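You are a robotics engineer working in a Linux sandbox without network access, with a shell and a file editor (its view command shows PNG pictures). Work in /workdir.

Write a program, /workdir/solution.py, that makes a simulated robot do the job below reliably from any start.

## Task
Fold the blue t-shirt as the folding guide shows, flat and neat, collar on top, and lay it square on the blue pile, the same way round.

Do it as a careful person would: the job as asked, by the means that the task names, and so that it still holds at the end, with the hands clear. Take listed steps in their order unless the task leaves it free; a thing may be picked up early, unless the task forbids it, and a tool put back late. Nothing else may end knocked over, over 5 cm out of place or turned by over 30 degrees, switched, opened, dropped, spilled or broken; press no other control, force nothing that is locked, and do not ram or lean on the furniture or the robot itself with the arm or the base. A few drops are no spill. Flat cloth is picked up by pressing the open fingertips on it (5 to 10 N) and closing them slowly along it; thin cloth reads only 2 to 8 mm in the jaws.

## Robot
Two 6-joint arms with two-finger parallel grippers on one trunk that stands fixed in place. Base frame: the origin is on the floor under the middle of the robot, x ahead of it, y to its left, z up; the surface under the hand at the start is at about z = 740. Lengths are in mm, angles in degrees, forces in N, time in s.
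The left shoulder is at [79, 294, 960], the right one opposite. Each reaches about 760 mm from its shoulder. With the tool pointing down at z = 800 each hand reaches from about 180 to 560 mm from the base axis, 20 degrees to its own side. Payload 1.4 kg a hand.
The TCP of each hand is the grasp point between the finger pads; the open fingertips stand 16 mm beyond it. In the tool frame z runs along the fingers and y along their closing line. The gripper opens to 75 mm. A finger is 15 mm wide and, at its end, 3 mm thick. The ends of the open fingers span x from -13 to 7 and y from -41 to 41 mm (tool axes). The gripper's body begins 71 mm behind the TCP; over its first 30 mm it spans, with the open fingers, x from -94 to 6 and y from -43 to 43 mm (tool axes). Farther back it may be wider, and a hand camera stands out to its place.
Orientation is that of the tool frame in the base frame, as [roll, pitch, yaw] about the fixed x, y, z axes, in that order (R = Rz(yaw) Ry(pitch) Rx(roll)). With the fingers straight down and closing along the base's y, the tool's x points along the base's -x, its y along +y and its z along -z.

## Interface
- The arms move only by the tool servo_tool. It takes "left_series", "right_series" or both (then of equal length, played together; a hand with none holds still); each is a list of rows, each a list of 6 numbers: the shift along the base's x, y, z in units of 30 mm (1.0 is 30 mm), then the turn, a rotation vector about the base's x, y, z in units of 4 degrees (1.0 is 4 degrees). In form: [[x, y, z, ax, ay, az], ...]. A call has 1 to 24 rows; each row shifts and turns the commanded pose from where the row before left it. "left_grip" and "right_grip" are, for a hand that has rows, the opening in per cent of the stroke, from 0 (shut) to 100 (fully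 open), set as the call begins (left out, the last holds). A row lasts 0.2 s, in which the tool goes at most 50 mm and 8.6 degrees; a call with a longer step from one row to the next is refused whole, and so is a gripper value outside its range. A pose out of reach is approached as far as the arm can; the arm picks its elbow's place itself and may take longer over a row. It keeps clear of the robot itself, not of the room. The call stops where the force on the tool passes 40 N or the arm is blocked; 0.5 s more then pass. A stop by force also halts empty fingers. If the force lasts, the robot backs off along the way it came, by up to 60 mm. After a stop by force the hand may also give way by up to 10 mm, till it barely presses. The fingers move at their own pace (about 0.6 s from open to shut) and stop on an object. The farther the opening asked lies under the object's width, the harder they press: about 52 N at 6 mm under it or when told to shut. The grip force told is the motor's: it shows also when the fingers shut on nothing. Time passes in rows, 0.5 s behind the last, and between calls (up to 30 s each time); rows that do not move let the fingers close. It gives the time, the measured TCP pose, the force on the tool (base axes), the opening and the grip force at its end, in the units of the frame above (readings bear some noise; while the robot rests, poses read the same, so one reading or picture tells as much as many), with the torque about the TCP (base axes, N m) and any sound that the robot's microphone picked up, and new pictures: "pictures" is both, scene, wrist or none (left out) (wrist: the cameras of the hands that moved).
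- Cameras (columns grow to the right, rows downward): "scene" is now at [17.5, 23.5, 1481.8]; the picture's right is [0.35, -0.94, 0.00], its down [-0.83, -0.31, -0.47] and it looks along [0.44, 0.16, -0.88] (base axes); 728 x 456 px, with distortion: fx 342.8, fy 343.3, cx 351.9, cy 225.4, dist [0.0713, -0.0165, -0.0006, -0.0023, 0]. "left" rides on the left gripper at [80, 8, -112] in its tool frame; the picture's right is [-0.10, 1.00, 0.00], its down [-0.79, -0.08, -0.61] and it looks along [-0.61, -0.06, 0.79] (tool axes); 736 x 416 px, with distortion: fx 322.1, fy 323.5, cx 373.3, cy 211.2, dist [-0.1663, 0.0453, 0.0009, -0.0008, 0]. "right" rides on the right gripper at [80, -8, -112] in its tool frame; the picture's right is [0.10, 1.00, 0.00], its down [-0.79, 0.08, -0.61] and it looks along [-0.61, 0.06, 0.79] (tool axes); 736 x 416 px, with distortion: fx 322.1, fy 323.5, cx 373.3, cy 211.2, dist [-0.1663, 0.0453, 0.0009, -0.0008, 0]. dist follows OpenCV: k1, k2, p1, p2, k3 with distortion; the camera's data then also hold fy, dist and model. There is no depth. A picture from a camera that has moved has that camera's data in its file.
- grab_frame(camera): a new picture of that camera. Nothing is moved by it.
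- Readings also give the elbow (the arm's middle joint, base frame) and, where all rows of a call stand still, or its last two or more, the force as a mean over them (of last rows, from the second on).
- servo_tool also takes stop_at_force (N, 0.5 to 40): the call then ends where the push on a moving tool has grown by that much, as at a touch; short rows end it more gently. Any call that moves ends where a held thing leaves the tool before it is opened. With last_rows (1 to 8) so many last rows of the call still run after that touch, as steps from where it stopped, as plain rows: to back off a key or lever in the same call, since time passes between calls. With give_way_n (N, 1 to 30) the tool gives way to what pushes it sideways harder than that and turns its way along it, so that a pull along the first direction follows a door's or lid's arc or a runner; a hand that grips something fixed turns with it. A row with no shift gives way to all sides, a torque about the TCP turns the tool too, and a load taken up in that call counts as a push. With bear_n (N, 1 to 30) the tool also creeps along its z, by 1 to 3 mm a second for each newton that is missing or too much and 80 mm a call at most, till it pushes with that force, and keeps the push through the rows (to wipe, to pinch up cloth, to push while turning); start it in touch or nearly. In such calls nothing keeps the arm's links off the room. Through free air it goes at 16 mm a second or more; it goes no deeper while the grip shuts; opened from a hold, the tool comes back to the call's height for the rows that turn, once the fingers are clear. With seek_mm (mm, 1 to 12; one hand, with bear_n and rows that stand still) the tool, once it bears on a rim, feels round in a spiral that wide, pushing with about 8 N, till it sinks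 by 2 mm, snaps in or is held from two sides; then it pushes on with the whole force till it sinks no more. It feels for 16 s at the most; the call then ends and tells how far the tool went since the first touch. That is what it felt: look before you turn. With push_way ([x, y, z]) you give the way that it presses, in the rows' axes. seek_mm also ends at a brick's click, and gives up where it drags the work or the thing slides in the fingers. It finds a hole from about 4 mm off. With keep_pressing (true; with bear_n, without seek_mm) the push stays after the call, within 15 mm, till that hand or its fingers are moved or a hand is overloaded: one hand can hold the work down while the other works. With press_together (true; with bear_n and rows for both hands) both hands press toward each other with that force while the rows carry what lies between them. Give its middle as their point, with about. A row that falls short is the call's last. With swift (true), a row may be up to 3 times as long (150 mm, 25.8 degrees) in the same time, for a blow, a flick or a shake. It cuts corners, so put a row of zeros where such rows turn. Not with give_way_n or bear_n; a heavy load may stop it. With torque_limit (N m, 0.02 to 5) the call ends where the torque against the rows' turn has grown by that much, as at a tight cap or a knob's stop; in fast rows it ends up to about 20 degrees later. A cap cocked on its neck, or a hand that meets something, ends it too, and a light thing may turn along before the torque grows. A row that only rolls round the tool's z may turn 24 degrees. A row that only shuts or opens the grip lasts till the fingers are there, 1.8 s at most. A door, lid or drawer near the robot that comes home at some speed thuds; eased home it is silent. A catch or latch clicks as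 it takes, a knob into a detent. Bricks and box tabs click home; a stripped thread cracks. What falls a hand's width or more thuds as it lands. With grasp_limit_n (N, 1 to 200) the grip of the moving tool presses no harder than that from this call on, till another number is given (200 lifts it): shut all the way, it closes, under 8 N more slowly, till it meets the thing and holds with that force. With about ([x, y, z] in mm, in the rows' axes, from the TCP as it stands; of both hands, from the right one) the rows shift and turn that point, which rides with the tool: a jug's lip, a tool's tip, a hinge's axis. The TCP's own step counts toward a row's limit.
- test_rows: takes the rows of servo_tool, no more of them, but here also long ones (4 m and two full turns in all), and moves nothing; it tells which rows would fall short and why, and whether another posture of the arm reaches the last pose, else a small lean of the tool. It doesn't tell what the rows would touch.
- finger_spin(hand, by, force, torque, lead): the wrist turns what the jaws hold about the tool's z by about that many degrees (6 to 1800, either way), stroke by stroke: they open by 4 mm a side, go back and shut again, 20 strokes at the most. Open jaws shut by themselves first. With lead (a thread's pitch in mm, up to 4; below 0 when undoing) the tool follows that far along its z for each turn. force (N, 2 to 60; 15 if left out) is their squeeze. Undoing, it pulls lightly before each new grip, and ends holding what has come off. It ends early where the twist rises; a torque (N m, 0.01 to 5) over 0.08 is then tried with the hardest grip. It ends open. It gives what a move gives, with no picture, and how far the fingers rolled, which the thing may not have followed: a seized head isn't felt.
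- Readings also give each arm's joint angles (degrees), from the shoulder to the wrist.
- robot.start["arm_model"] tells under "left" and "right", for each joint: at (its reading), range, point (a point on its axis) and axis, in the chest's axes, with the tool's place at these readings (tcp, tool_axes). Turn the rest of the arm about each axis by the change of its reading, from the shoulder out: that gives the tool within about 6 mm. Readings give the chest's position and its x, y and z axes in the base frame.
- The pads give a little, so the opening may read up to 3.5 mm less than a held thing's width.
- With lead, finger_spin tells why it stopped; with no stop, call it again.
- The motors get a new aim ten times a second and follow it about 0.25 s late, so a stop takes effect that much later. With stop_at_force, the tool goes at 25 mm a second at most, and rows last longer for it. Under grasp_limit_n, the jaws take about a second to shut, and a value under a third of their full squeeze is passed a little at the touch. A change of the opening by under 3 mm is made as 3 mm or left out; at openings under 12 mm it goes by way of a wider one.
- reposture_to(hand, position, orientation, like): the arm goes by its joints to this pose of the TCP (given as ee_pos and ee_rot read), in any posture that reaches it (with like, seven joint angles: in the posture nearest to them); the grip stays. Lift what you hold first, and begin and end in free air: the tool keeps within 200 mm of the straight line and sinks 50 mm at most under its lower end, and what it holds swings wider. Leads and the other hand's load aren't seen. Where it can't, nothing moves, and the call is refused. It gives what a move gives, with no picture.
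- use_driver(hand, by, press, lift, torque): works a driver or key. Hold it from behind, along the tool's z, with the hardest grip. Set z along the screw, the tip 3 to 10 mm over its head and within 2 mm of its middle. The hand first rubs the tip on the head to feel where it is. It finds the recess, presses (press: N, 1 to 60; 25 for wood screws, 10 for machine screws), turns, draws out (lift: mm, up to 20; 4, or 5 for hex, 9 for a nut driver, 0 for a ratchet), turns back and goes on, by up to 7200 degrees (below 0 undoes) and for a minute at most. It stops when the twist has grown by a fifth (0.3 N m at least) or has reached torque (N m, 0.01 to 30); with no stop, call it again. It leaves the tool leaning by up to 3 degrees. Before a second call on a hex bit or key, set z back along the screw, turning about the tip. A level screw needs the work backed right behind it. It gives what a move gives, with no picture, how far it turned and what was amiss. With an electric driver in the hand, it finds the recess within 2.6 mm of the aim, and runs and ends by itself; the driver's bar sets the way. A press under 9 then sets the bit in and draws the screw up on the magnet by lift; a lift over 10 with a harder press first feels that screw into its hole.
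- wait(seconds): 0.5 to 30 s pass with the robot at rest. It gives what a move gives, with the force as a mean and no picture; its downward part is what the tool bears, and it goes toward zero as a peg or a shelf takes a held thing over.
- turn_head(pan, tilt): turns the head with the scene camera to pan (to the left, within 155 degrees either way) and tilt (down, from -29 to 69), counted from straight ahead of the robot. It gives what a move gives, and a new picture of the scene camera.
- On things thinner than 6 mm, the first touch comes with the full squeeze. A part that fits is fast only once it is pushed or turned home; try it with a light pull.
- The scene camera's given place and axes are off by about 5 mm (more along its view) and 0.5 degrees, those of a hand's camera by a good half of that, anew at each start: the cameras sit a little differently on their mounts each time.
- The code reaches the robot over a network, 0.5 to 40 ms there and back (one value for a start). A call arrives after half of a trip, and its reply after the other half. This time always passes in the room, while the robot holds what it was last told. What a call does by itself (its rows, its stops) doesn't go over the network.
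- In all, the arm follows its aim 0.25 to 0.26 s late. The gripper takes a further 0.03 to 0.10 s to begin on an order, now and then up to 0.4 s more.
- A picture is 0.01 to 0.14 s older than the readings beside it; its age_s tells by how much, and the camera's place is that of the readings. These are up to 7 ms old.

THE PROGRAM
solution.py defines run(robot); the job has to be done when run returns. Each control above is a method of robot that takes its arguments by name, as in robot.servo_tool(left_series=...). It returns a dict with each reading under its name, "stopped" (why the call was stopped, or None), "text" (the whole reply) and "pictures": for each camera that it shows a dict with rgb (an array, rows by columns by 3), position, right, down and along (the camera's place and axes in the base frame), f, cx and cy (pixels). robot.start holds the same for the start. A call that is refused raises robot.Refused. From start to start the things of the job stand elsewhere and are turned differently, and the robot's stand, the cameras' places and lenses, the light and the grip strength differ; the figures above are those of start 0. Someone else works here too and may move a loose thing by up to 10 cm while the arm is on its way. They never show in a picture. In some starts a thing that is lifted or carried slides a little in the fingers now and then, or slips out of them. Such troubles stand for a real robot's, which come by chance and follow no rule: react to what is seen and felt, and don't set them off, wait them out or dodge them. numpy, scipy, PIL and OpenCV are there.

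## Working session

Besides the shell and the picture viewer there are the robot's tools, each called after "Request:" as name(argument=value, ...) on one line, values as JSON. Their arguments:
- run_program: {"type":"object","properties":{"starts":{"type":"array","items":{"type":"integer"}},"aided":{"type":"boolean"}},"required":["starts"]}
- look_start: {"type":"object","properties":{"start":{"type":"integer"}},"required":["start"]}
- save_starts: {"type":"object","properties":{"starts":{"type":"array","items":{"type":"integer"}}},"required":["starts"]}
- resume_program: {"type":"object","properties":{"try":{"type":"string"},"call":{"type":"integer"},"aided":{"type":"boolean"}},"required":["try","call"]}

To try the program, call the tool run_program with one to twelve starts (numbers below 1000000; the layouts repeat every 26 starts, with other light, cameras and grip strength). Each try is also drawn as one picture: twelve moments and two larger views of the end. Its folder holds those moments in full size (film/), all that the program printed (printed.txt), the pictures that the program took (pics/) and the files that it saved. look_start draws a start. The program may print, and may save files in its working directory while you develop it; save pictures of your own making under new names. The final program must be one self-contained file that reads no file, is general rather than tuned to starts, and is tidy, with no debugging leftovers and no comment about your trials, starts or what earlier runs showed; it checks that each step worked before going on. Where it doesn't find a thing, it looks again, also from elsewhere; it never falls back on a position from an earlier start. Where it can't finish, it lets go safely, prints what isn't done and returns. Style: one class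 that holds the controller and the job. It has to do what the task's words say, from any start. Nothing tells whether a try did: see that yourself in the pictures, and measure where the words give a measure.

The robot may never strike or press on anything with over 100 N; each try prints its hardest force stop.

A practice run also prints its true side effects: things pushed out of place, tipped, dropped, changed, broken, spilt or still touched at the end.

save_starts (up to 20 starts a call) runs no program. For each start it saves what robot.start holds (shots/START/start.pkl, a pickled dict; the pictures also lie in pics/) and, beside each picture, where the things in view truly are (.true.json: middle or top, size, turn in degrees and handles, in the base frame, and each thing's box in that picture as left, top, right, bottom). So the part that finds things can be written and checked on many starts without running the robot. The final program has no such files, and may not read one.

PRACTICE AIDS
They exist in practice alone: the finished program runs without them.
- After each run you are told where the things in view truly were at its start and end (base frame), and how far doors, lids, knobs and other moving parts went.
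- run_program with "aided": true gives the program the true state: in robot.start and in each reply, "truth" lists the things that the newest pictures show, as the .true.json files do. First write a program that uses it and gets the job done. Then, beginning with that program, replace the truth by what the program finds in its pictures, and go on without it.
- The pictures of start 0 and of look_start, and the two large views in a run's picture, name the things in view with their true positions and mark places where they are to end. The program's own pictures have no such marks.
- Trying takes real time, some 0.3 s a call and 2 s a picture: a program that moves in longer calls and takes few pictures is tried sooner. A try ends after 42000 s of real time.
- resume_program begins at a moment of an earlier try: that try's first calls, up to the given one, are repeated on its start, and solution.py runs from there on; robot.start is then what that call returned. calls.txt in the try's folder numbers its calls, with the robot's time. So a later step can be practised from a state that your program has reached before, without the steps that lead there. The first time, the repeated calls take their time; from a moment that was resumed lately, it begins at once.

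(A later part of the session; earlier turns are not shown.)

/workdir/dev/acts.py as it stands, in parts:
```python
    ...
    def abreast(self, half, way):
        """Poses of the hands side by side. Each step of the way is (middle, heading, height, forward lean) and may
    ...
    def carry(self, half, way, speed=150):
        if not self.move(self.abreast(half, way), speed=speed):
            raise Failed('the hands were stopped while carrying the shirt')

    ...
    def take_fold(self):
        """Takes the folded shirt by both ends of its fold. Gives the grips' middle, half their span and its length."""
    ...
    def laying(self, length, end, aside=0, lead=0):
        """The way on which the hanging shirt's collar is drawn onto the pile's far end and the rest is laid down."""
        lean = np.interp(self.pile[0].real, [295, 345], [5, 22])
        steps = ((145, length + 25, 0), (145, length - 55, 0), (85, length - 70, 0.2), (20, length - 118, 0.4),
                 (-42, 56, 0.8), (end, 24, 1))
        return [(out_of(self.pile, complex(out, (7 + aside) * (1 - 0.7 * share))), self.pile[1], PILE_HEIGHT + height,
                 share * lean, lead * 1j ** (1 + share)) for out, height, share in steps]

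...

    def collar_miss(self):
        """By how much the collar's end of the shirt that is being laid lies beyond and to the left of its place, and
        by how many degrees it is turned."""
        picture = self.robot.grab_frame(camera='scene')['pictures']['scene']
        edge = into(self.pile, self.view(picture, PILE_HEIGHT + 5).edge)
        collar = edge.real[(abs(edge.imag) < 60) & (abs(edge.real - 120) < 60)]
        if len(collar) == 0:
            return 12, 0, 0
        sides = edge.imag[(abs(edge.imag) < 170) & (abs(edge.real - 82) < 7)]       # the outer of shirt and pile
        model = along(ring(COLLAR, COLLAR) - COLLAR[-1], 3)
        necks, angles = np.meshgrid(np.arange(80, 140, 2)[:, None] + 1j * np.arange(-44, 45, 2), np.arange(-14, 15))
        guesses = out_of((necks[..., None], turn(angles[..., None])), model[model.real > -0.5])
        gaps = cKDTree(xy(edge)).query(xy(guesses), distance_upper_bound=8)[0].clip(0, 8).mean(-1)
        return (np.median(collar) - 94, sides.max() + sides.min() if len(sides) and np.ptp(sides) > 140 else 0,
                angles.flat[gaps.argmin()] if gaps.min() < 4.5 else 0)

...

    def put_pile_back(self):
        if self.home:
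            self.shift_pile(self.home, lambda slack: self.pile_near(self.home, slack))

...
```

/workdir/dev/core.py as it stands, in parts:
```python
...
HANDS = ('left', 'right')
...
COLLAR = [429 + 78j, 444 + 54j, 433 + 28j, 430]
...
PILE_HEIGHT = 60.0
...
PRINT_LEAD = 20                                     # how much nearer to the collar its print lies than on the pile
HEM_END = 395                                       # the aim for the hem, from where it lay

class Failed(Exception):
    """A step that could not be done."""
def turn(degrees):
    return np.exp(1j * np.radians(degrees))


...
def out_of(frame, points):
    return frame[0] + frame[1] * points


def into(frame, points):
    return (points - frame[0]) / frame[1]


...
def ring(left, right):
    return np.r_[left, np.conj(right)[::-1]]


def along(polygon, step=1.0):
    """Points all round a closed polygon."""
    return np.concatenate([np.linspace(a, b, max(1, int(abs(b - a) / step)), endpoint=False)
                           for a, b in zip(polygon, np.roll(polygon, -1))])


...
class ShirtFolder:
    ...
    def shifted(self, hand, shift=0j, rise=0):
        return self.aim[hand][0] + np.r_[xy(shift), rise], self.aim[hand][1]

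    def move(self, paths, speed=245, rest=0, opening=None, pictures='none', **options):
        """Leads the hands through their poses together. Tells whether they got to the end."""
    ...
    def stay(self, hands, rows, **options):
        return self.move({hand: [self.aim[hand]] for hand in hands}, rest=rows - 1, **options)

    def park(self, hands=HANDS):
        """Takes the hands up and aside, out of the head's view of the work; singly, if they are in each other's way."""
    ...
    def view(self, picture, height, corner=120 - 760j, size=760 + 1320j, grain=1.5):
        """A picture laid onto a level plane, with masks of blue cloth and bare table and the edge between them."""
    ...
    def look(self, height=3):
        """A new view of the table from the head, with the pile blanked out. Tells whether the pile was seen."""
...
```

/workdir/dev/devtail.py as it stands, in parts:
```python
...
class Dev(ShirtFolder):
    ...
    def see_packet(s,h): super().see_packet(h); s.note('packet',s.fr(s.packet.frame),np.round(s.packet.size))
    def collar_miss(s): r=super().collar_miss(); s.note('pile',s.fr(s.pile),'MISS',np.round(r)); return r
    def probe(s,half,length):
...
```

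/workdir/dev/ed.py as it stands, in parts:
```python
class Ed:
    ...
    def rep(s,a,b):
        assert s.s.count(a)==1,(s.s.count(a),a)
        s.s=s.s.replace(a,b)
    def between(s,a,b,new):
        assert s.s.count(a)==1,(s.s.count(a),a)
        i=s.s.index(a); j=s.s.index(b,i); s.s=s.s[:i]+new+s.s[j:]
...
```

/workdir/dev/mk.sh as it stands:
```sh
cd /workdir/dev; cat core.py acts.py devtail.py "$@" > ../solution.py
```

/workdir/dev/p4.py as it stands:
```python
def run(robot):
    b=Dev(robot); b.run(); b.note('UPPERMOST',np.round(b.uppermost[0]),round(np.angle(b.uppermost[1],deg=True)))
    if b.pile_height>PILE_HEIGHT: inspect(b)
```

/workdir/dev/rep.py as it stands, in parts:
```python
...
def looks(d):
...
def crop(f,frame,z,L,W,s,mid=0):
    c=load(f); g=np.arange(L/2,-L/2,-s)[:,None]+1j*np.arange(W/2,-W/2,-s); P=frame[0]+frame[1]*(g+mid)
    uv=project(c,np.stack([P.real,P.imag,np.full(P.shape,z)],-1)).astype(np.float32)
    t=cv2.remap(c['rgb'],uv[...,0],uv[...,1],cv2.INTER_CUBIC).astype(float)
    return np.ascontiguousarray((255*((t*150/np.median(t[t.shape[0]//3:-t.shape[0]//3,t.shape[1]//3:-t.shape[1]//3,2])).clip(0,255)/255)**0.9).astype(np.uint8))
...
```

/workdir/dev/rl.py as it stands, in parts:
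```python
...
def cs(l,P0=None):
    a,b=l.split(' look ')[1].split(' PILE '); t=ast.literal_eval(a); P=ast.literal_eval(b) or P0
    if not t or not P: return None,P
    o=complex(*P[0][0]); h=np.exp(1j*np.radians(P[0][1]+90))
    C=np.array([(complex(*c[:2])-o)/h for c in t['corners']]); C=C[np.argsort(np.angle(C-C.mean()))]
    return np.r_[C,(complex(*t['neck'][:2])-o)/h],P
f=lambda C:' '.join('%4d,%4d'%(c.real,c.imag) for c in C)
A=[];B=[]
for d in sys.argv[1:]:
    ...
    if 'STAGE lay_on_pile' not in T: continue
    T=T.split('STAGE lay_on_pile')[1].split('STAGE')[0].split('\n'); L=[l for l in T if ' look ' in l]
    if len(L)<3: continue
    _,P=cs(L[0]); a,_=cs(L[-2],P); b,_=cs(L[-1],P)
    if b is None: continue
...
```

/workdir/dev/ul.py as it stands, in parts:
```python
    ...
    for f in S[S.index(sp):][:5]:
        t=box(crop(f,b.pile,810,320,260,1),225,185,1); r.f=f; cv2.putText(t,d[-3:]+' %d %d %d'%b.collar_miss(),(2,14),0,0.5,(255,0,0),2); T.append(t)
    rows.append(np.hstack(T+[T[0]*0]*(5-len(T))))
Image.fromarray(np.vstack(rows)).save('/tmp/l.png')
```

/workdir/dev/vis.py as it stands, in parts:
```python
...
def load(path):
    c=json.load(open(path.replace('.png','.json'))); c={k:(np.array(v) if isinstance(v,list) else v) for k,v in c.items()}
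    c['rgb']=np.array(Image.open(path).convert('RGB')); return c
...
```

```bash
cd /workdir/dev && python3 - <<'E'
s=open('rl.py').read()
s=s.replace("    T=T.split('STAGE lay_on_pile')[1].split('STAGE')[0]","    PP=[p for p in(ast.literal_eval(l.split(' PILE ')[1]) for l in T.split('STAGE lay_on_pile')[1].split('STAGE')[0].split('\\n') if ' PILE ' in l) if p]\n    if not PP: continue\n    T=T.split('STAGE lay_on_pile')[1].split('STAGE')[0]")
s=s.replace("_,P=cs(L[0]);","P=PP[0];")
open('rl.py','w').write(s)
E
echo "order: near-right far-right far-left near-left neck"; python3 rl.py ../runs/07[012]_start*
```

```text
order: near-right far-right far-left near-left neck
780 x427 2  [24 -6 -5]    | -110, -86   86,-108  116,  86  -92,  91  114,  -2 | d    0,   0    0,   0    0,   0    0,   4    0,   0 | 8,-8,5 1,2,-4
781 x433 1  [ 20 -11 -3]  | -106, -93   89,-107  111,  61 -102,  80  105, -30 | d  -22,   2  -17,  -3  -17,  -1  -31,  -7  -14,  -3 | 6,-10,3 1,6,-5
782 x469 1  [20 -8 -2]    | -115, -86   84,-105  102,  83 -105,  88  101, -16 | d  -25,   3  -18,  -2  -16,  -1  -32,  -2  -18,  -1 | 6,-7,1 1,3,-6
783 x318 1  [17 10 1]     | -123, -77   95, -76   90,  99 -107,  90   97,  13 | d   -4,   0    0,   0   -7,   6   -1,   1    0,   0 | 3,-6,0 6,1,-5
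784 x406 2  [21 -0 -7]    |  -93, -89  103,-100  105,  99  -94,  78  115,  -9 | d  -31,   7  -13,  -7  -17,  -4  -34, -15   -8,  -6 | 9,-15,8 1,4,-4
785 x388 1  [22 -2 1]     | -108, -87  102, -95  105,  84 -106,  86  111,  -5 | d  -25,   5  -16,  -3  -14,  -2  -29,  -7  -11,  -3 | 1,-8,2 -3,6,-3
787 x374 1  [22 6 5]      | -109, -80   97, -81   85,  98 -116,  86  101,   9 | d  -24,   4  -19,   0  -16,   1  -30,  -3  -17,   0 | -2,-6,0 0,2,-4
788 x405 1  [15 8 2]      | -103, -81   92, -90   94,  90 -115,  80  100,  10 | d  -20,   0  -11,  -3  -14,   3  -26, -14  -10,  -4 | 8,-4,-1 -1,2,-3
789 x330 2  [15 2 0]      |  -97, -74   97,-102  106, 100  -93,  93  114,  -6 | d    0,  -1    0,   0   -5,   6    0,   0    1,   0 | 8,-4,1 8,4,-3
790 x316 1  [10 0 3]      | -102, -80   85, -87   86,  85 -101,  78   92,   8 | d  -16,   7   -2,   1   -5,   1  -26,  -9   -3,   1 | 5,-8,4 5,4,-3
791 x388 2  [16 2 1]      | -112, -70   80,-101  101, 103  -98,  94  106,   3 | d  -20,  11  -17,  -4  -11,   2  -28,  -3  -10,   2 | 4,-4,-2 5,2,-1
758 x394 2  [27 -1 2]     | -107, -71   82,-117  100,  91  -87,  84  100, -29 | d  -29,  11  -20,  -3  -14,  -4  -28,  -6  -17,  -3 | 4,-16,8 0,6,-1
793 x414 1  [16 0 -1]     | -113, -80   94,-106  112,  93  -96,  94  115, -17 | d  -21,  13  -11,   0   -6,   0  -23,  -5   -4,  -2 | 6,-15,10 2,4,-2
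794 x373 2  [19 -5 -2]    | -124, -76   86, -95   87, 105 -115,  72  100,   5 | d  -35,  13   -9,   4  -20,   6  -32,  -9  -16,   7 | 2,-3,-4 2,0,-1
795 x310 1  [20 -8 0]     | -109, -69   91,-110  101,  98  -98,  94  109, -11 | d  -28,  17  -16,  -2  -12,  -1  -23,   0  -10,  -2 | 7,-10,6 2,3,-2
796 x302 2  [11 4 0]      | -115, -86   93, -81   82,  88 -109,  75   95,   0 | d  -19,   5   -4,   4   -8,   5  -20,  -1   -6,   5 | -2,4,-3 3,-1,-3
797 x327 1  [17 -2 -3]    | -114, -79  105, -96  123,  74  -89,  98  120, -15 | d  -25,   8   -9,  -2   -8,   0  -23,   0   -3,  -1 | 6,-11,2 6,5,-3
798 x443 2  [ 15 -13  0]  | -128, -87   67,-106   79,  92 -117,  74   90,   3 | d  -27,  11  -12,   2  -13,   3  -30,  -4  -14,   3 | 2,-5,-2 2,1,-3
802 x455 1  [16 0 -3]     | -113, -78   90,-106  114,  72 -100,  86  109, -19 | d  -23,   4  -19,  -7  -11,   0  -22,  -6  -10,   0 | 7,-6,-1 0,1,-1
805 x312 1  [18 -9 -3]    | -105, -84   99,-107  113,  93  -89,  80  116, -28 | d  -28,   7   -5,   3  -12,  -1  -25, -17   -5,  -3 | 2,-11,6 -1,2,-3
808 x461 1  [20 12 3]     | -120, -83  102, -78   91, 102 -113,  87  102,   3 | d  -27,   3  -15,   0  -18,   0  -34,  -4  -17,   0 | 4,-7,2 0,3,-6
812 x476 1  [ 7 -8 -3]    | -117, -76   76,-108   96,  70 -106,  96   96, -20 | d  -24,   8   -6,  -5   -1,  -6  -20,  -3   -2,  -6 | 5,-10,5 -3,3,-2
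799 x334 2  [17 -8 0]     | -110, -89  102,-100   96,  91 -102,  71  111,  -9 | d  -34,   1  -13,  -3  -14,  -2  -28,  -9   -9,  -2 | 1,-11,1 1,4,-5
816 x318 2  [17 -3 2]     | -115, -87   95, -95  103,  84  -95,  86  104,  -5 | d  -30,   6  -13,  -2  -12,   0  -23,  -2   -9,  -2 | 8,-10,4 5,2,-4
819 x416 2  [16 6 1]      | -104, -84  101,-102  107,  97  -98,  82  118,  -2 | d  -23,   9  -14,  -5   -9,  -3  -28,  -9   -3,  -4 | 10,-15,10 0,4,-5
828 x489 2  [22 -6 0]     | -125, -79   76,-102   79,  97 -107,  91   92,  -3 | d  -32,  10  -20,  -2  -18,  -1  -34,  -4  -18,  -2 | 3,-2,-2 2,0,-3
829 x334 1  [19 4 3]      | -106, -92   99, -93   99,  98 -110,  86  107,   6 | d  -26,   6  -17,   0  -13,   1  -39,  -9  -13,   0 | 4,-11,2 0,2,-2
830 x338 2  [12 -2 -2]    | -116, -78   80, -98   83, 102 -110,  70   95,   2 | d  -17,   3   -7,   0   -9,   2  -31,  -5   -8,   1 | 0,-1,-4 2,0,-2
832 x422 2  [20 -3 -6]    | -119, -81   84, -97  100,  89 -101,  87   98,  -9 | d  -39,   8  -23,  -8  -15,  -2  -26,  -1  -15,  -2 | 11,-13,5 2,4,-4
834 x405 1  [18 12 2]     | -105, -87  103, -92   98, 104 -109,  86  113,   6 | d  -25,   6  -19,  -6  -12,   0  -27,  -6  -10,   0 | 2,-11,1 2,6,-4
835 x318 1  [18 -4 0]     | -121, -79   90, -89   99,  80 -109,  89   99,   0 | d  -39,   9  -13,   2  -12,   1  -29,  -1  -13,   1 | 6,-6,-2 4,3,-4
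838 x439 1  [20 0 -5]     | -113, -83   87,-108   93,  93 -103,  75  102, -17 | d  -30,   8  -15,  -1  -15,   0  -33,  -9  -15,  -1 | 8,-10,3 1,5,-4
841 x315 2  [20 -5 1]     | -109, -77   95,-102   99,  99  -96,  89  107,  -1 | d  -21,   5  -12,   1  -14,   2  -29,   0  -13,   1 | 4,-1,-2 5,0,-4
842 x325 2  [18 8 0]      | -106, -99   98, -94   95,  93 -114,  80  105,   3 | d  -29,   0  -18, -10  -11,  -2  -34,  -6  -11,  -3 | 8,-15,3 5,0,-3
-112, -82   91, -98   99,  91 -103,  85  105,  -5  sd     7,   6    9,   9   10,  10    8,   7    7,  11
 -24,   6  -12,  -1  -12,   0  -26,  -5  -10,   0  sd     8,   4    6,   3    4,   3    9,   4    5,   3
```

```bash
cd /workdir/dev && for d in 072_start819 072_start828; do sed -n '/STAGE lay_on_pile/,/STAGE shift/p' ../runs/$d/log.txt | grep -E "lay_on_pile|short|MISS" | tail -13 | cut -c1-260; echo; done; python3 -c "
import json,glob
f=sorted(glob.glob('/workdir/shots/0/pics/*scene.true.json')+glob.glob('/workdir/shots/0/*scene.true.json'))[0]
print(str(json.load(open(f)))[:1200])"
```

```text
165 lay_on_pile.carry r t 253.1 [ 340.6 -285.4  831.9] off [-0.2  6.5 -4.9] F [2.3, 2.1, -0.6] cop - w 5.2  
pile 412,-207 4deg MISS [ 18. -14.  -4.]
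167 lay_on_pile.carry l t 257.0 [ 541.3 -108.9 1074. ] off [-3.3 -3.9 -2.9] F [5.3, -5.8, 1.2] cop - w 3.9  
167 lay_on_pile.carry r t 257.0 [ 550.6 -268.4 1071. ] off [ -4.4   3.5 -10.8] F [4.4, 1.4, 1.7] cop - w 5.2  
168 lay_on_pile.carry l t 261.0 [ 333.9 -140.7  846.1] off [  9.5 -12.3   9.3] F [1.8, -3.8, 2.8] cop - w 3.9  
168 lay_on_pile.carry r t 261.0 [ 344.9 -284.7  830.3] off [-0.7  4.9 -6.5] F [2.4, 1.8, -0.2] cop - w 5.2  
pile 412,-207 4deg MISS [16.  6.  1.]
170 lay_on_pile.carry l t 262.4 [ 317.6 -144.3  846.5] off [  9.8 -14.8   9.7] F [1.5, -1.9, 2.6] cop - w 3.9  
170 lay_on_pile.carry r t 262.4 [ 329.5 -286.5  831.5] off [ 0.5  4.2 -5.3] F [1.4, 2.5, -0.1] cop - w 5.2  
171 lay_on_pile.stay l t 263.6 [ 311.5 -131.3  837.2] off [ 3.7 -1.8  0.4] F [1.0, -2.0, 0.0] cop - w 31.9  
171 lay_on_pile.stay r t 263.6 [ 327.9 -290.5  829.6] off [-1.1  0.2 -7.2] F [-1.2, 1.6, 0.1] cop - w 32.2  
172 lay_on_pile l t 264.3 [ 298.5 -132.6  848.4] off [ 0.6 -2.4 -2.4] F [0.9, -2.4, -0.9] cop - w 31.9  
172 lay_on_pile r t 264.3 [ 318.8 -292.   843.8] off [-0.2 -0.6 -7. ] F [-0.2, 0.6, -2.6] cop - w 32.2  

115 lay_on_pile.carry r t 172.2 [ 437.1 -265.9  833.7] off [ 1.3  0.9 -3.1] F [2.5, 0.9, -0.2] cop - w 5.1  
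pile 495,-170 12deg MISS [20. 34.  9.]
117 lay_on_pile.carry l t 176.0 [ 611.6  -49.5 1061.6] off [-0.2 -1.5 -7. ] F [-3.7, 1.3, -2.7] cop - w 6.1  
117 lay_on_pile.carry r t 176.0 [ 639.6 -215.  1063.3] off [-3.4  2.7 -7.9] F [-2.1, 0.7, -2.3] cop - w 5.1  
118 lay_on_pile.carry l t 179.9 [ 415.9 -107.2  834.8] off [ 2.2 -2.6 -1.9] F [2.8, -2.4, 0.7] cop - w 6.1  
118 lay_on_pile.carry r t 179.9 [ 427.5 -274.5  834.9] off [ 1.9 -0.2 -1.9] F [2.2, 0.8, -1.5] cop - w 5.1  
pile 495,-170 12deg MISS [22. -6.  0.]
120 lay_on_pile.carry l t 181.3 [ 395.2 -111.2  834.3] off [ 3.1 -2.1 -2.4] F [2.7, -3.1, 0.4] cop - w 6.1  
120 lay_on_pile.carry r t 181.3 [ 405.8 -278.5  833.8] off [ 1.7  0.3 -3. ] F [3.0, 1.7, -0.1] cop - w 5.1  
121 lay_on_pile.stay l t 182.7 [ 396.8 -112.5  834.7] off [ 4.7 -3.4 -2. ] F [0.3, -0.6, -0.5] cop - w 32.0  
121 lay_on_pile.stay r t 182.7 [ 404.3 -279.   833.5] off [ 0.2 -0.2 -3.3] F [0.1, 0.7, -0.9] cop - w 32.0  
122 lay_on_pile l t 183.4 [ 383.6 -111.7  845.9] off [ 1.3 -0.6 -4.8] F [1.5, -1.4, -2.4] cop - w 32.0  
122 lay_on_pile r t 183.4 [ 395.8 -280.7  847.6] off [ 1.5  0.1 -3.2] F [2.2, -0.5, -0.3] cop - w 32.0  

{'time_s': 0.0, 'things': [{'name': 'blue t-shirt', 'centre': [562.0, 113.0, 742.0], 'corners': [[316.0, -31.0, 742.0], [653.0, -148.0, 743.0], [699.0, 354.0, 743.0], [347.0, 300.0, 742.0]], 'top_z': 748.0, 'own_corners': [[316.0, -31.0, 742.0], [347.0, 300.0, 742.0], [699.0, 354.0, 743.0], [653.0, -148.0, 743.0]], 'lies_open': 1.0, 'neck': [764.0, 95.0, 742.0], 'box': [297, 118, 468, 280]}, {'name': 'folded blue t-shirt', 'centre': [414.0, -334.0, 792.0], 'size': [189.0, 229.0, 21.0], 'yaw': -110.0, 'tilt': 0, 'foot_top_z': [782.0, 802.0], 'box': [522, 226, 639, 346]}, {'name': 'folded blue t-shirt', 'centre': [413.0, -345.0, 771.0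], 'size': [189.0, 229.0, 21.0], 'yaw': -109.0, 'tilt': 0, 'foot_top_z': [758.0, 783.0], 'box': [520, 291, 610, 349]}, {'name': 'folded blue t-shirt', 'centre': [420.0, -339.0, 750.0], 'size': [189.0, 229.0, 21.0], 'yaw': -112.0, 'tilt': 0, 'foot_top_z': [738.0, 762.0], 'box': [514, 232, 590, 346]}]}
```

```bash
cd /workdir/dev && cat > cm.py <<'E'
"""cm.py dirs: measures of the collar's end against the truth"""
import sys,pickle,ast; sys.path.insert(0,'/workdir/dev')
from rep import *
ns={}; exec(open('/workdir/dev/core.py').read()+open('/workdir/dev/acts.py').read(),ns); globals().update({k:v for k,v in ns.items() if k not in('project','box')})
class R:
    start=pickle.load(open('/workdir/shots/0/start.pkl','rb'))
    def grab_frame(s,camera): return {'pictures':{'scene':load(s.f)}}
out=[]
for d in sys.argv[1:]:
    A=looks(d); TR=[l for l in open(d+'/log.txt') if ' PILE ' in l]; I=[i for i,l in enumerate(A) if l['stage']=='lay_on_pile']
    if len(I)<3: continue
    tr=[(ast.literal_eval(l.split(' look ')[1].split(' PILE ')[0]),ast.literal_eval(l.split(' PILE ')[1])) for l in TR]
    P=[tr[i][1] for i in I if tr[i][1]][0][0]; P=complex(*P[0]),turn(P[1]+90)
    r=R(); b=ShirtFolder(r); i0=[i for i in I if 'packet' in A[i]][-1]; r.f=A[i0]['f']; b.look()
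    old=into(b.pile,b.view(load(r.f),65).edge)
    for i in range(i0+1,I[-1]+1):
        t=tr[i][0]
        if not t: continue
        C=into(P,np.array([complex(*c[:2]) for c in t['corners']])); C=C[np.argsort(np.angle(C-C.mean()))]
        e=into(b.pile,b.view(load(A[i]['f']),65).edge); r.f=A[i]['f']
        out.append(dict(d=d[-3:],f=r.f,pile=b.pile,true=P,held=i<I[-1],old=old[abs(old)<220],e=e[abs(e)<220],C=C,neck=into(P,complex(*t['neck'][:2])),miss=b.collar_miss()))
pickle.dump(out,open('/tmp/cm.pkl','wb'))
E
python3 cm.py ../runs/07[012]_start* && cat > cm2.py <<'E'
import pickle,sys; sys.path.insert(0,'/workdir/dev')
from rep import *
D=pickle.load(open('/tmp/cm.pkl','rb')); T=[]
E=np.array([[((o['pile'][0]-o['true'][0])/o['true'][1]).real,((o['pile'][0]-o['true'][0])/o['true'][1]).imag,np.angle(o['pile'][1]/o['true'][1],deg=True)] for o in D if not o['held']]); print(E.mean(0),E.std(0))
for o in [o for o in D if o['held']][int(sys.argv[1]):][:30]:
    t=crop(o['f'],o['pile'],805,130,270,1,100)
    for p in o['old']: cv2.circle(t,(int(135-p.imag),int(165-p.real)),0,(255,0,0))
    for p in o['e']: cv2.circle(t,(int(135-p.imag),int(165-p.real)),0,(0,160,0))
    for p in list(o['C'])+[o['neck']]: cv2.circle(t,(int(135-p.imag),int(165-p.real)),3,(255,0,255),-1)
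    cv2.putText(t,o['d']+' %d %d %d'%o['miss'],(2,12),0,0.4,(255,0,0),1); T.append(t)
T+=[T[0]*0]*(-len(T)%5)
Image.fromarray(np.vstack([np.hstack(T[i:i+5]) for i in range(0,len(T),5)])).save('/tmp/l.png')
E
python3 cm2.py 0
```

```text
[-0.2549826  -2.1881936   0.44289194] [6.39470269 4.8462499  0.97484245]
```

View /tmp/l.png

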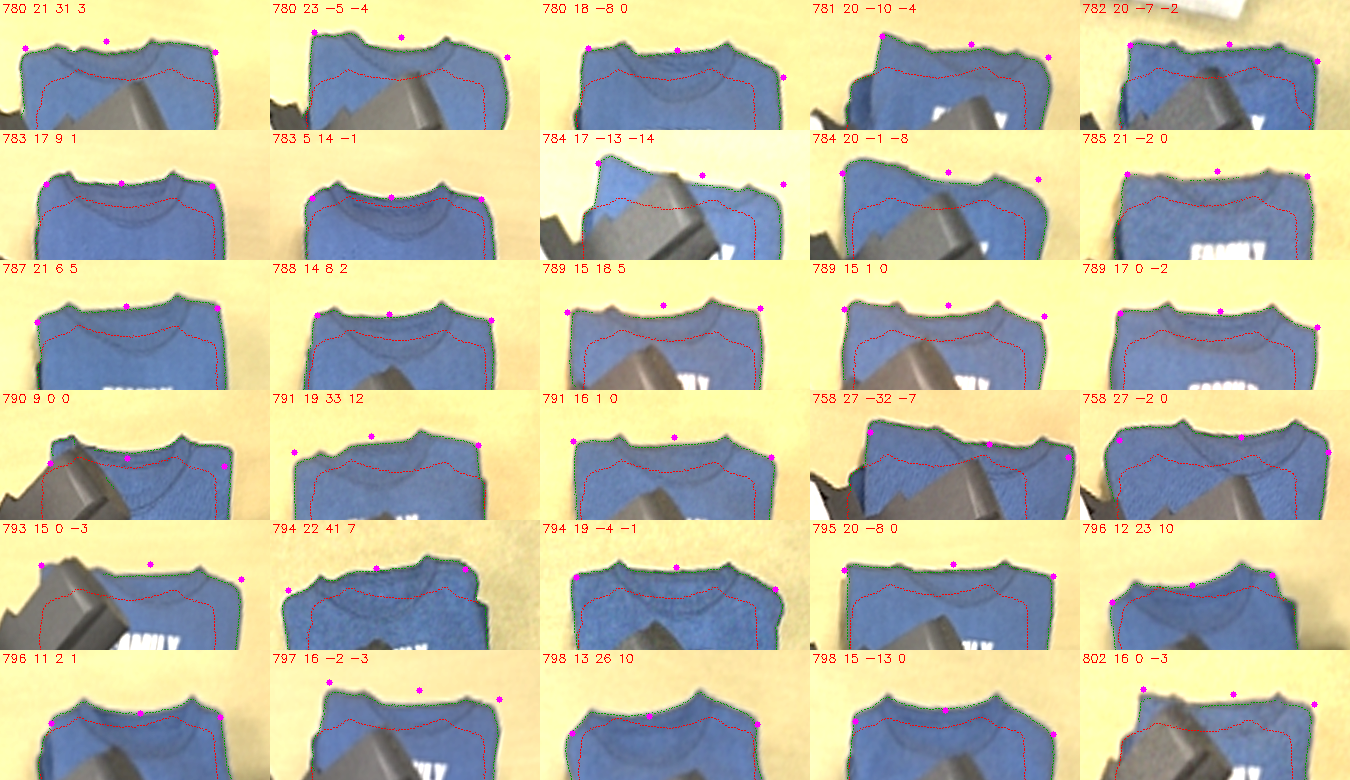

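```bash
cd /workdir/dev && for d in 070_start791 071_start797 071_start793 070_start790 070_start789; do echo $d; grep -E "PILE|STAGE (lay|shift)|^pile" ../runs/$d/log.txt | sed 's/ look.*PILE//' | tail -19 | tr '\n' ' ' | sed 's/\.0//g; s/STAGE/\nSTAGE/g'; echo; done
```

```text
070_start791
93 [([410, -320], -84), ([416, -321], -83), ([421, -316], -85)] pile 394,-323 8deg True 101 [([410, -320], -84), ([416, -321], -83), ([421, -316], -85)] pile 394,-323 8deg True 
STAGE shift_pile call 101 real 1692 109 [] pile 372,-188 2deg True 
STAGE lay_on_pile call 109 real 1722 110 [] pile 372,-188 2deg True 125 [([388, -182], -89), ([394, -186], -88), ([399, -183], -88)] pile 372,-188 2deg MISS [20. 34. 13.] 128 [([388, -182], -89), ([394, -186], -88), ([399, -183], -88)] pile 372,-188 2deg MISS [16.  2.  1.] 133 [([387, -182], -89)] pile 396,-186 -1deg True 
STAGE shift_pile call 135 real 2530 144 [([407, -326], -87), ([413, -328], -86), ([418, -325], -85)] pile 391,-332 2deg True 
071_start797
100 [([330, -279], -84), ([336, -280], -83), ([342, -276], -86)] pile 329,-277 6deg False 105 [([330, -279], -84), ([336, -280], -83), ([342, -276], -86)] pile 329,-278 6deg True 117 [([330, -279], -84), ([336, -280], -83), ([342, -276], -86)] pile 329,-277 6deg True 
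STAGE shift_pile call 117 real 2498 125 [([327, -192], -96)] pile 325,-190 -6deg True 
STAGE lay_on_pile call 125 real 2525 126 [([327, -192], -96)] pile 325,-191 -6deg True 141 [([327, -192], -96), ([330, -202], -94), ([334, -201], -95)] pile 325,-191 -6deg MISS [17. -2. -3.] 146 [([327, -192], -96), ([330, -202], -94)] pile 357,-200 -14deg True 
STAGE shift_pile call 146 real 3499 153 [([326, -277], -89), ([333, -282], -88), ([337, -280], -88)] pile 324,-279 1deg True 
071_start793

STAGE shift_pile call 102 real 2269 112 [] pile 456,-193 -14deg True 121 [] pile 446,-217 -12deg True 129 [([404, -403], -93), ([408, -407], -92), ([430, -390], -88)] pile 406,-397 -3deg True 138 [] pile 416,-199 -5deg True 
STAGE lay_on_pile call 138 real 2427 139 [] pile 416,-199 -4deg True 154 [([414, -202], -94), ([417, -206], -93), ([432, -209], -93)] pile 416,-199 -4deg MISS [16.  0. -1.] 159 [] pile 443,-209 -11deg True 
STAGE shift_pile call 159 real 3251 168 [([495, -471], -80), ([501, -467], -80), ([507, -454], -72)] pile 496,-469 8deg True 
070_start790
93 [([292, -367], -91), ([296, -374], -89), ([301, -370], -92)] pile 292,-366 -1deg True 103 [([292, -367], -91), ([296, -374], -89), ([301, -370], -92)] pile 292,-366 -1deg True 112 [([292, -367], -91), ([296, -374], -89), ([301, -370], -92)] pile 292,-366 -1deg True 
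STAGE shift_pile call 112 real 1731 120 [([316, -196], -99)] pile 316,-198 -9deg True 
STAGE lay_on_pile call 120 real 1760 121 [([316, -196], -99)] pile 316,-198 -9deg True 135 [([316, -196], -99), ([318, -209], -98), ([323, -208], -98)] pile 316,-198 -9deg MISS [10.  0.  3.] 140 [] pile 320,-200 -9deg True 
STAGE shift_pile call 142 real 2413 147 [([294, -358], -96), ([297, -368], -95), ([302, -367], -95)] pile 294,-360 -7deg True 
070_start789
127 [([330, -359], -99), ([332, -368], -98), ([338, -365], -100)] pile 322,-354 -8deg True 
STAGE shift_pile call 127 real 2185 137 [([330, -182], -94)] pile 323,-180 -2deg True 
STAGE lay_on_pile call 137 real 2223 138 [([330, -182], -94)] pile 323,-181 -3deg True 156 [([330, -182], -94), ([335, -187], -93), ([341, -185], -93)] pile 323,-181 -3deg MISS [16. 18.  5.] 159 [([330, -182], -94), ([335, -187], -93), ([341, -185], -93)] pile 323,-181 -3deg MISS [15.  2.  0.] 164 [([330, -182], -94), ([335, -187], -93)] pile 357,-191 -9deg True 181 [([330, -182], -94), ([336, -187], -93)] pile 321,-179 -1deg True 
STAGE shift_pile call 183 real 3447 190 [([332, -357], -100), ([335, -366], -99), ([340, -364], -99)] pile 324,-352 -6deg True 
```

```bash
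cd /workdir/dev && cat > sw.py <<'E'
import sys,ast,numpy as np
A=[]
for d in sys.argv[1:]:
    T=open(d+'/log.txt').read()
    if 'STAGE fold_hem' not in T: continue
    a,b=T.split('STAGE fold_hem'); l=[l for l in a.split('\n') if l.startswith('shirt')][-1]
    p=ast.literal_eval(l[l.index('(['):]); A.append(p); pk=[l.split()[-1] for l in b.split('\n') if l.startswith('packet')]
    print(d[-3:],' '.join(l.split()[1:3]).ljust(16),' '.join('%3d'%x for x in p[0]),'|',' '.join('%3d'%x for x in p[1]),pk[:1],pk[-1:])
A=np.array(A); print(A.mean(0).round()); print(A.std(0).round())
E
python3 sw.py ../runs/07[012]_start*; python3 - <<'E'
import pickle,numpy as np
D=pickle.load(open('/tmp/cm.pkl','rb'))
print(sorted((int(o['neck'].real),int(o['miss'][0])) for o in D if not o['held']))
print(sorted((int(o['neck'].real),int(o['miss'][0])) for o in D if o['held']))
E
```

```text
780 286,143 -6deg     86  88  89  89  90  87  78  87  89 |  81  85  86  87  89  90  92  97  99 ['(217+183j)'] ['(209+181j)']
781 295,52 15deg      79  84  88  90  91  92  92  92  90 |  77  81  85  86  86  86  82  84  86 ['(214+177j)'] ['(228+179j)']
782 211,-73 4deg      77  82  85  87  88  88  86  86  85 |  80  82  85  87  90  88  85  83  84 ['(219+175j)'] ['(231+175j)']
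783 225,120 12deg     83  89  90  91  91  92  91  90  85 |  83  85  85  85  85  84  83  82  78 ['(216+176j)'] ['(225+174j)']
784 279,54 4deg       77  81  80  79  81  82  81  82  80 |  77  81  85  88  90  91  88  86  87 ['(211+176j)'] ['(225+176j)']
785 209,-67 2deg      76  82  87  88  89  90  91  92  88 |  88  93  94  94  92  91  88  84  84 ['(219+180j)'] ['(228+180j)']
786 259,-43 5deg      76  83  88  90  91  93  93  93  87 |  87  86  88  90  89  87  85  85  83 ['(217+180j)'] ['(228+180j)']
787 213,62 4deg       81  86  86  86  86  84  83  81  79 |  79  80  81  84  87  88  86  86  86 ['(217+179j)'] ['(229+176j)']
788 217,66 -13deg     67  76  82  86  90  91  90  90  90 |   0  86  89  91  87  85  82  80  76 ['(213+171j)'] ['(222+176j)']
789 250,-67 2deg      69  73  79  81  86  88  89  95  96 |  81  82  84  83  83  85  89  93  92 ['(207+182j)'] ['(218+186j)']
790 222,24 9deg       79  85  85  86  84  83  83  83  83 |  84  85  85  83  83  83  81  79  79 ['(211+172j)'] ['(213+169j)']
791 229,45 -2deg      75  79  83  85  86  88  86  85  88 |  88  91  90  90  87  85  85  85  90 ['(214+174j)'] ['(223+176j)']
758 281,50 4deg       81  84  87  86  87  87  88  87  85 |  70  73  75  77  78  80  83  90  96 ['(212+177j)'] ['(220+181j)']
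793 249,-18 3deg      79  85  88  89  92  92  92  93  91 |  78  80  83  84  86  86  83  86  88 ['(216+178j)'] ['(229+180j)']
794 214,144 0deg      68  75  77  81  85  86  84  82  79 |  76  80  82  83  85  86  86  83  88 ['(224+172j)'] ['(233+174j)']
795 226,-21 13deg     78  82  84  86  88  87  87  87  85 |  78  81  83  86  88  89  84  91  95 ['(213+177j)'] ['(222+177j)']
796 226,64 -2deg      68  74  79  82  83  84  83  80  79 |  82  86  92  93  95  93  92  93  91 ['(215+180j)'] ['(224+178j)']
797 209,153 1deg      74  81  87  88  88  89  89  87  84 |  78  81  85  86  85  85  84  87  84 ['(222+177j)'] ['(233+176j)']
798 267,81 4deg       73  77  83  87  89  87  84  83  77 |  81  85  87  88  86  85  82  78  79 ['(216+174j)'] ['(232+175j)']
799 221,-72 -1deg     71  75  79  82  84  87  84  81  77 |  75  79  81  83  84  85  83  90  93 [] []
802 261,-34 9deg      78  83  85  87  88  87  85  83  75 |  86  88  91  90  89  88  88  93  93 ['(213+177j)'] ['(226+178j)']
805 223,14 5deg       71  77  83  86  89  90  89  90  87 |  86  85  88  91  91  91  82  90  93 ['(218+180j)'] ['(228+182j)']
808 218,-69 3deg      76  82  84  85  87  85  84  83  81 |  76  78  81  86  88  91  90  88  88 ['(223+174j)'] ['(233+174j)']
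812 252,-42 4deg      76  79  83  82  82  81  79  79  76 |  77  81  83  85  87  89  88  87  92 ['(213+170j)'] ['(224+173j)']
799 219,-72 -1deg     71  76  80  81  82  82  83  84  83 |  77  79  81  82  84  86  83  82  84 ['(216+170j)'] ['(226+171j)']
816 225,27 9deg       84  88  89  89  90  90  88  85  83 |  81  83  87  87  85  85  83  84  85 ['(211+174j)'] ['(225+174j)']
819 240,-24 2deg      72  76  83  85  87  87  88  90  86 |  84  89  88  87  85  84  82  82  80 ['(220+171j)'] ['(230+172j)']
828 266,-43 10deg     72  76  81  84  87  88  89  89  87 |  85  89  93  93  93  94  93  92  93 ['(211+183j)'] ['(221+184j)']
829 217,28 3deg       76  78  85  88  90  92  91  90  84 |  92  94  92  85  88  88  90  93  97 ['(220+183j)'] ['(227+184j)']
830 253,-17 -1deg     62  66  68  70  72  71  72  77  79 |  79  85  88  92  93  94  94  93  91 ['(211+174j)'] ['(220+175j)']
832 281,130 -4deg     79  83  88  90  91  91  90  91  91 |  77  81  84  85  85  85  84  84  87 ['(213+179j)'] ['(227+181j)']
834 226,-54 4deg      72  79  84  86  87  88  88  86  79 |  83  84  88  88  88  89  91  91  96 ['(221+178j)'] ['(232+181j)']
835 230,126 10deg     80  86  88  89  89  88  86  85  82 |  84  87  86  86  84  83  81  79  78 ['(216+169j)'] ['(227+171j)']
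838 259,-43 5deg      76  80  86  88  90  91  91  93  91 |  74  76  79  79  78  77  76  88  94 ['(216+179j)'] ['(227+183j)']
841 252,-67 2deg      74  76  77  78  79  78  80  90  98 |  81  84  89  92  94  90  90  93  94 ['(217+182j)'] ['(226+184j)']
842 230,39 9deg       79  84  88  90  91  92  90  91  92 |  83  86  90  88  89  87  88  87  87 ['(214+179j)'] ['(227+181j)']
[[75. 80. 84. 85. 87. 87. 86. 87. 85.]
 [79. 84. 86. 87. 87. 87. 86. 87. 88.]]
[[ 5.  5.  4.  4.  4.  4.  5.  5.  6.]
 [14.  4.  4.  4.  4.  4.  4.  5.  6.]]
[(90, 0), (92, 0), (92, 6), (95, 3), (95, 3), (96, 4), (97, 6), (98, 7), (99, 6), (100, 6), (100, 9), (100, 13), (101, 10), (101, 11), (102, 11), (102, 12), (104, 11), (104, 12), (105, 9), (105, 18), (107, 16), (107, 16), (109, 16), (109, 18), (111, 16), (111, 20), (113, 18), (114, 17), (114, 18), (115, 17), (115, 18), (116, 19), (118, 21), (120, 19)]
[(96, 9), (97, 5), (98, 13), (99, 7), (99, 12), (101, 11), (103, 11), (104, 14), (104, 15), (108, 20), (110, 14), (110, 27), (111, 17), (111, 21), (113, 17), (113, 18), (113, 19), (113, 20), (114, 16), (114, 16), (114, 18), (116, 17), (116, 22), (117, 16), (117, 17), (117, 19), (117, 27), (118, 19), (118, 19), (118, 21), (119, 15), (119, 15), (119, 19), (120, 15), (120, 16), (120, 17), (120, 18), (120, 19), (120, 20), (120, 20), (120, 20), (120, 20), (121, 16), (121, 16), (121, 16), (121, 17), (122, 18), (123, 20), (123, 21), (123, 21), (124, 16), (124, 17), (127, 23)]
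```

```bash
cd /workdir/dev && python3 - <<'E'
import pickle,numpy as np
from scipy.spatial import cKDTree
xy=lambda p:np.stack([p.real,p.imag],-1)
D=pickle.load(open('/tmp/cm.pkl','rb'))
for x0 in (50,65,80):
  for w in (170,185):
    R=[]
    for o in D:
        e=o['e']; e=e[(e.real>x0)&(e.real<170)&(abs(e.imag)<170)]; n=e[cKDTree(xy(o['old'])).query(xy(e))[0]>4]
        if len(n)<10 or np.ptp(n.imag)<120: n=e
        lo,hi=n.imag.min(),n.imag.max(); l=(lo+max(hi,lo+w))/2
        R.append((l,(o['C'][1].imag+o['C'][2].imag)/2,o['miss'][1],o['held'],int(o['d']),hi-lo))
    R=np.array(R)
    for h in (1,0):
        r=R[R[:,3]==h]; d=r[:,0]-r[:,1]; print(x0,w,h,d.mean().round(1),d.std().round(1),'old',(r[:,2]-r[:,1]).std().round(1),[(int(a[4]),int(a[0]),int(a[1]),int(a[5])) for a in r[abs(d-d.mean())>6]])
E
```

```text
50 170 1 0.0 4.1 old 6.5 [(789, 1, -4, 205), (758, -1, -8, 222), (793, -20, -6, 136), (808, 5, 11, 193), (819, -10, -19, 189)]
50 170 0 0.2 3.4 old 5.2 [(783, 5, 11, 188), (802, -10, -17, 175), (812, -11, -19, 181)]
50 185 1 0.9 4.3 old 6.5 [(781, -11, -20, 175), (784, 0, 5, 202), (758, -1, -8, 222), (793, -12, -6, 136), (797, 0, -9, 177), (802, -3, -13, 172), (808, 5, 11, 193), (812, -5, -13, 182), (816, 13, 1, 171), (819, -10, -19, 189), (828, 15, 21, 206)]
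50 185 0 1.1 4.3 old 5.2 [(781, -12, -23, 167), (783, 5, 11, 188), (797, -2, -11, 175), (802, -5, -17, 175), (808, 6, 11, 192), (812, -9, -19, 181)]
65 170 1 0.1 3.9 old 6.5 [(758, -1, -8, 222), (793, -20, -6, 136), (808, 5, 11, 192), (819, -10, -19, 189)]
65 170 0 0.4 3.2 old 5.2 [(802, -10, -17, 175), (812, -11, -19, 181)]
65 185 1 1.0 4.2 old 6.5 [(781, -11, -20, 175), (784, 0, 5, 202), (758, -1, -8, 222), (793, -12, -6, 136), (797, 0, -9, 177), (802, -3, -13, 172), (808, 5, 11, 192), (812, -5, -13, 182), (816, 13, 1, 171), (819, -10, -19, 189)]
65 185 0 1.3 4.1 old 5.2 [(781, -11, -23, 166), (783, 6, 11, 187), (797, -2, -11, 175), (802, -5, -17, 175), (808, 6, 11, 190), (812, -9, -19, 181)]
80 170 1 0.2 3.8 old 6.5 [(780, -4, -10, 196), (758, -1, -8, 222), (793, -20, -6, 136), (812, -6, -13, 181), (819, -10, -19, 189)]
80 170 0 1.2 3.6 old 5.2 [(798, 5, -6, 179), (812, -10, -19, 180)]
80 185 1 1.2 4.2 old 6.5 [(781, -11, -20, 175), (784, 0, 5, 201), (758, -1, -8, 222), (793, -12, -6, 136), (797, 0, -9, 177), (802, -3, -13, 172), (808, 5, 11, 190), (812, -5, -13, 181), (816, 13, 1, 171), (819, -10, -19, 189)]
80 185 0 2.4 4.8 old 5.2 [(781, -9, -23, 164), (797, -2, -11, 174), (798, 8, -6, 179), (802, -5, -17, 175), (808, 7, 11, 187), (812, -7, -19, 180)]
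```

```bash
cd /workdir/dev && cp acts.py acts_v8.py && cp core.py core_v8.py && python3 - <<'E'
from ed import Ed
with Ed('acts.py') as e:
    e.between('''    def collar_miss(self):''','''    def put_pile_back''','''    def collar_miss(self, bare):
        """By how much the collar's end of the shirt that is being laid lies beyond and to the left of its place, and
        by how many degrees it is turned. bare is the pile's edge as it was without the shirt."""
        edge = self.view(self.robot.grab_frame(camera='scene')['pictures']['scene'], PILE_HEIGHT + 5).edge
        new, edge = cKDTree(xy(bare)).query(xy(edge))[0] > 4, into(self.pile, edge)
        collar = edge.real[(abs(edge.imag) < 60) & (abs(edge.real - 120) < 60)]
        sides = edge.imag[new & (abs(edge.imag) < 170) & (abs(edge.real - 120) < 55)]
        if len(collar) == 0 or len(sides) < 10:
            return -10 if len(collar) else 0, 0, 0
        left, right = sides.max(), sides.min()
        if left - right < 160:                      # one shoulder is hidden
            left, right = (right + 190, right) if left < -right else (left, left - 190)
        model = along(ring(COLLAR, COLLAR) - COLLAR[-1], 3)
        necks, angles = np.meshgrid(np.arange(80, 140, 2)[:, None] + 1j * np.arange(-44, 45, 2), np.arange(-14, 15))
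        guesses = out_of((necks[..., None], turn(angles[..., None])), model[model.real > -0.5])
        gaps = cKDTree(xy(edge)).query(xy(guesses), distance_upper_bound=8)[0].clip(0, 8).mean(-1)
        return (np.median(collar) - 105, (left + right) / 2 * (abs(sides).max() > 85),
                angles.flat[gaps.argmin()] * (gaps.min() < 4.5))

    def lay_on_pile(self):
        """Lifts the shirt by its fold, so that it turns over, lays it on the pile face up and draws it straight."""
        middle, half, length = self.take_fold()
        bare = self.view(self.scene.picture, PILE_HEIGHT + 5).edge
        heading, end, aside, lead = -self.packet.frame[1], -70, 0, 0
        self.carry(half, [(middle + out * heading, heading, height, 0)
                          for out, height in ((-20, 110), (-30, 180), (-30, PILE_HEIGHT + length + 25))])
        for allowed in (1, 1.2, np.inf):            # one grip may be deeper than the other, which skews the shirt
            way = self.laying(length, end, aside, lead)
            self.carry(half, way)
            beyond, left, angle = self.collar_miss(bare)
            if max(abs(left) / 32, abs(angle) / 13) < allowed:
                break
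            self.carry(half, way[-2::-1])
            aside, lead = aside - 0.7 * (left - angle), lead - 0.9 * angle - 0.1 * left
        for share in (0.7, 0.9, 1, 1):
            pull = max(0, share * (beyond + end - LAID_END) / 2)
            if pull < 2 and abs(left) < 5:
                break
            end, lead = end - pull, lead - np.clip(0.4 * left, -pull - 3, pull + 3)
            self.carry(half, self.laying(length, end, aside, lead)[-1:], 60)
            beyond, left, angle = self.collar_miss(bare)
        self.stay(HANDS, 1, opening=32)
        back = -np.clip(self.pile[0].real - 305, 0, 10) * self.pile[1]
        self.move({hand: [self.shifted(hand, back, 14)] for hand in HANDS}, speed=90)
        self.park()
        beyond, left, angle = self.collar_miss(bare)
        under, self.pile_height = self.pile, PILE_HEIGHT + 22
        seen = self.look()
        self.pile, self.uppermost = under, (into(under, self.pile[0]), self.pile[1] / under[1])
        if not seen or abs(self.uppermost[0] - PRINT_LEAD) > 35 or max(abs(beyond), abs(left), 1.5 * abs(angle)) > 17:
            raise Failed('the shirt did not come to lie square on the pile')

''')
with Ed('core.py') as e:
    e.rep('''HEM_END = 395 ''','''LAID_END = -93                                      # where the hands end on the pile, from its middle
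HEM_END = 395 ''')
E
sed -i 's/def collar_miss(s): r=super().collar_miss()/def collar_miss(s,b): r=super().collar_miss(b)/' devtail.py
python3 - <<'E'
s=open('/workdir/dev/rl.py').read()
i=s.index("A=[];B=[]")
s=s[:i]+'''B=[]
for d in [a for a in sys.argv[1:] if a!='-a']:
    T=open(d+'/log.txt').read()
    if 'STAGE lay_on_pile' not in T: continue
    T=T.split('STAGE lay_on_pile')[1].split('STAGE')[0].split('\\n')
    PP=[p for p in(ast.literal_eval(l.split(' PILE ')[1]) for l in T if ' PILE ' in l) if p]
    if not PP: continue
    P=PP[0]; o=complex(*P[0][0]); h=np.exp(1j*np.radians(P[0][1]+90)); H={}; c=None; rows=[]
    for l in T:
        w=l.split()
        if len(w)>2 and w[1].startswith('lay_on_pile'):
            p,e=[np.array(x.split(),float) for x in re.findall(r'\\[(.*?)\\]',l)[:2]]; q=(complex(*p[:2])-o)/h; H[w[2]]='%4d,%3d (%2d,%3d)'%(q.real,q.imag,e[0],e[1])
        elif len(w)>2 and w[1]=='park': H={}
        elif ' look ' in l: c,_=cs(l,P)
        elif 'MISS' in l: rows.append(' '.join([d[-3:],'x%d'%o.real,l.split('MISS')[1].replace('.','').replace('  ',' ').ljust(15),'|',f(c) if c is not None else '','|',*H.values()]))
    print('\\n'.join(rows if '-a' in sys.argv else rows[-1:]))
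    if c is not None: B.append(c)
X=np.array(B); print(f(X.mean(0)),' sd ',f(X.real.std(0)+1j*X.imag.std(0)))
'''
open('/workdir/dev/rl.py','w').write(s)
E
cat > t2.py <<'E'
def run(robot):
    b=Dev(robot); b.look(); b.pile=(400-200j,1+0j); b.packet=SimpleNamespace(frame=(332+125j,-1+0j))
    b.take_fold=lambda:(420+125j,78,225); b.move(b.abreast(78,[(420+125j,1,100,0)]))
    try: b.lay_on_pile()
    except Failed as e: print(e)
E
sh mk.sh t2.py && python3 fake.py 24 $(ls ../runs/072_start828/pics/*_scene.png | tail -2 | head -1) 2>&1 | tail -5; grep MISS /tmp/f_start24/log.txt; sh mk.sh p4.py; cat all.sh
```

```text
                                                 ~~~~^^^^^^^^^^^^^
  File "/workdir/dev/vis.py", line 4, in load
    c=json.load(open(path.replace('.png','.json'))); c={k:(np.array(v) if isinstance(v,list) else v) for k,v in c.items()}
                ~~~~^^^^^^^^^^^^^^^^^^^^^^^^^^^^^^
FileNotFoundError: [Errno 2] No such file or directory: '../runs/072_start828/pics/146_scene.json'
cd /workdir; set -- runs/$1_*; python dev/rep.py /tmp/a.png $1 $2 $3 $4; [ -n "$5" ] && python dev/rep.py /tmp/b.png $5 $6 $7 $8; [ -n "$9" ] && python dev/rep.py /tmp/c.png $9 ${10} ${11} ${12}
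for d in "$@"; do echo ${d##*start} $(grep -E "MISS|UPPERMOST|PROBE" $d/log.txt | sed 's/pile .*MISS//; s/\.//g'); done; python dev/score.py "$@"; grep -E "stopped|short|thud" $(for d in "$@"; do echo $d/log.txt; done) | cut -c14-250
```

```bash
cd /workdir/dev && sh mk.sh t2.py && python3 fake.py 24 $(ls /workdir/runs/072_start828/pics/*_scene.png | tail -2 | head -1) 2>&1 | tail -5; grep MISS /tmp/f_start24/log.txt; sh mk.sh p4.py
```

```text
the shirt did not come to lie square on the pile
time 18.999999999999996
pile 400,-200 0deg MISS [-10   0   0]
pile 400,-200 0deg MISS [-10   0   0]
pile 400,-200 0deg MISS [-10   0   0]
pile 400,-200 0deg MISS [-10   0   0]
pile 400,-200 0deg MISS [-10   0   0]
```

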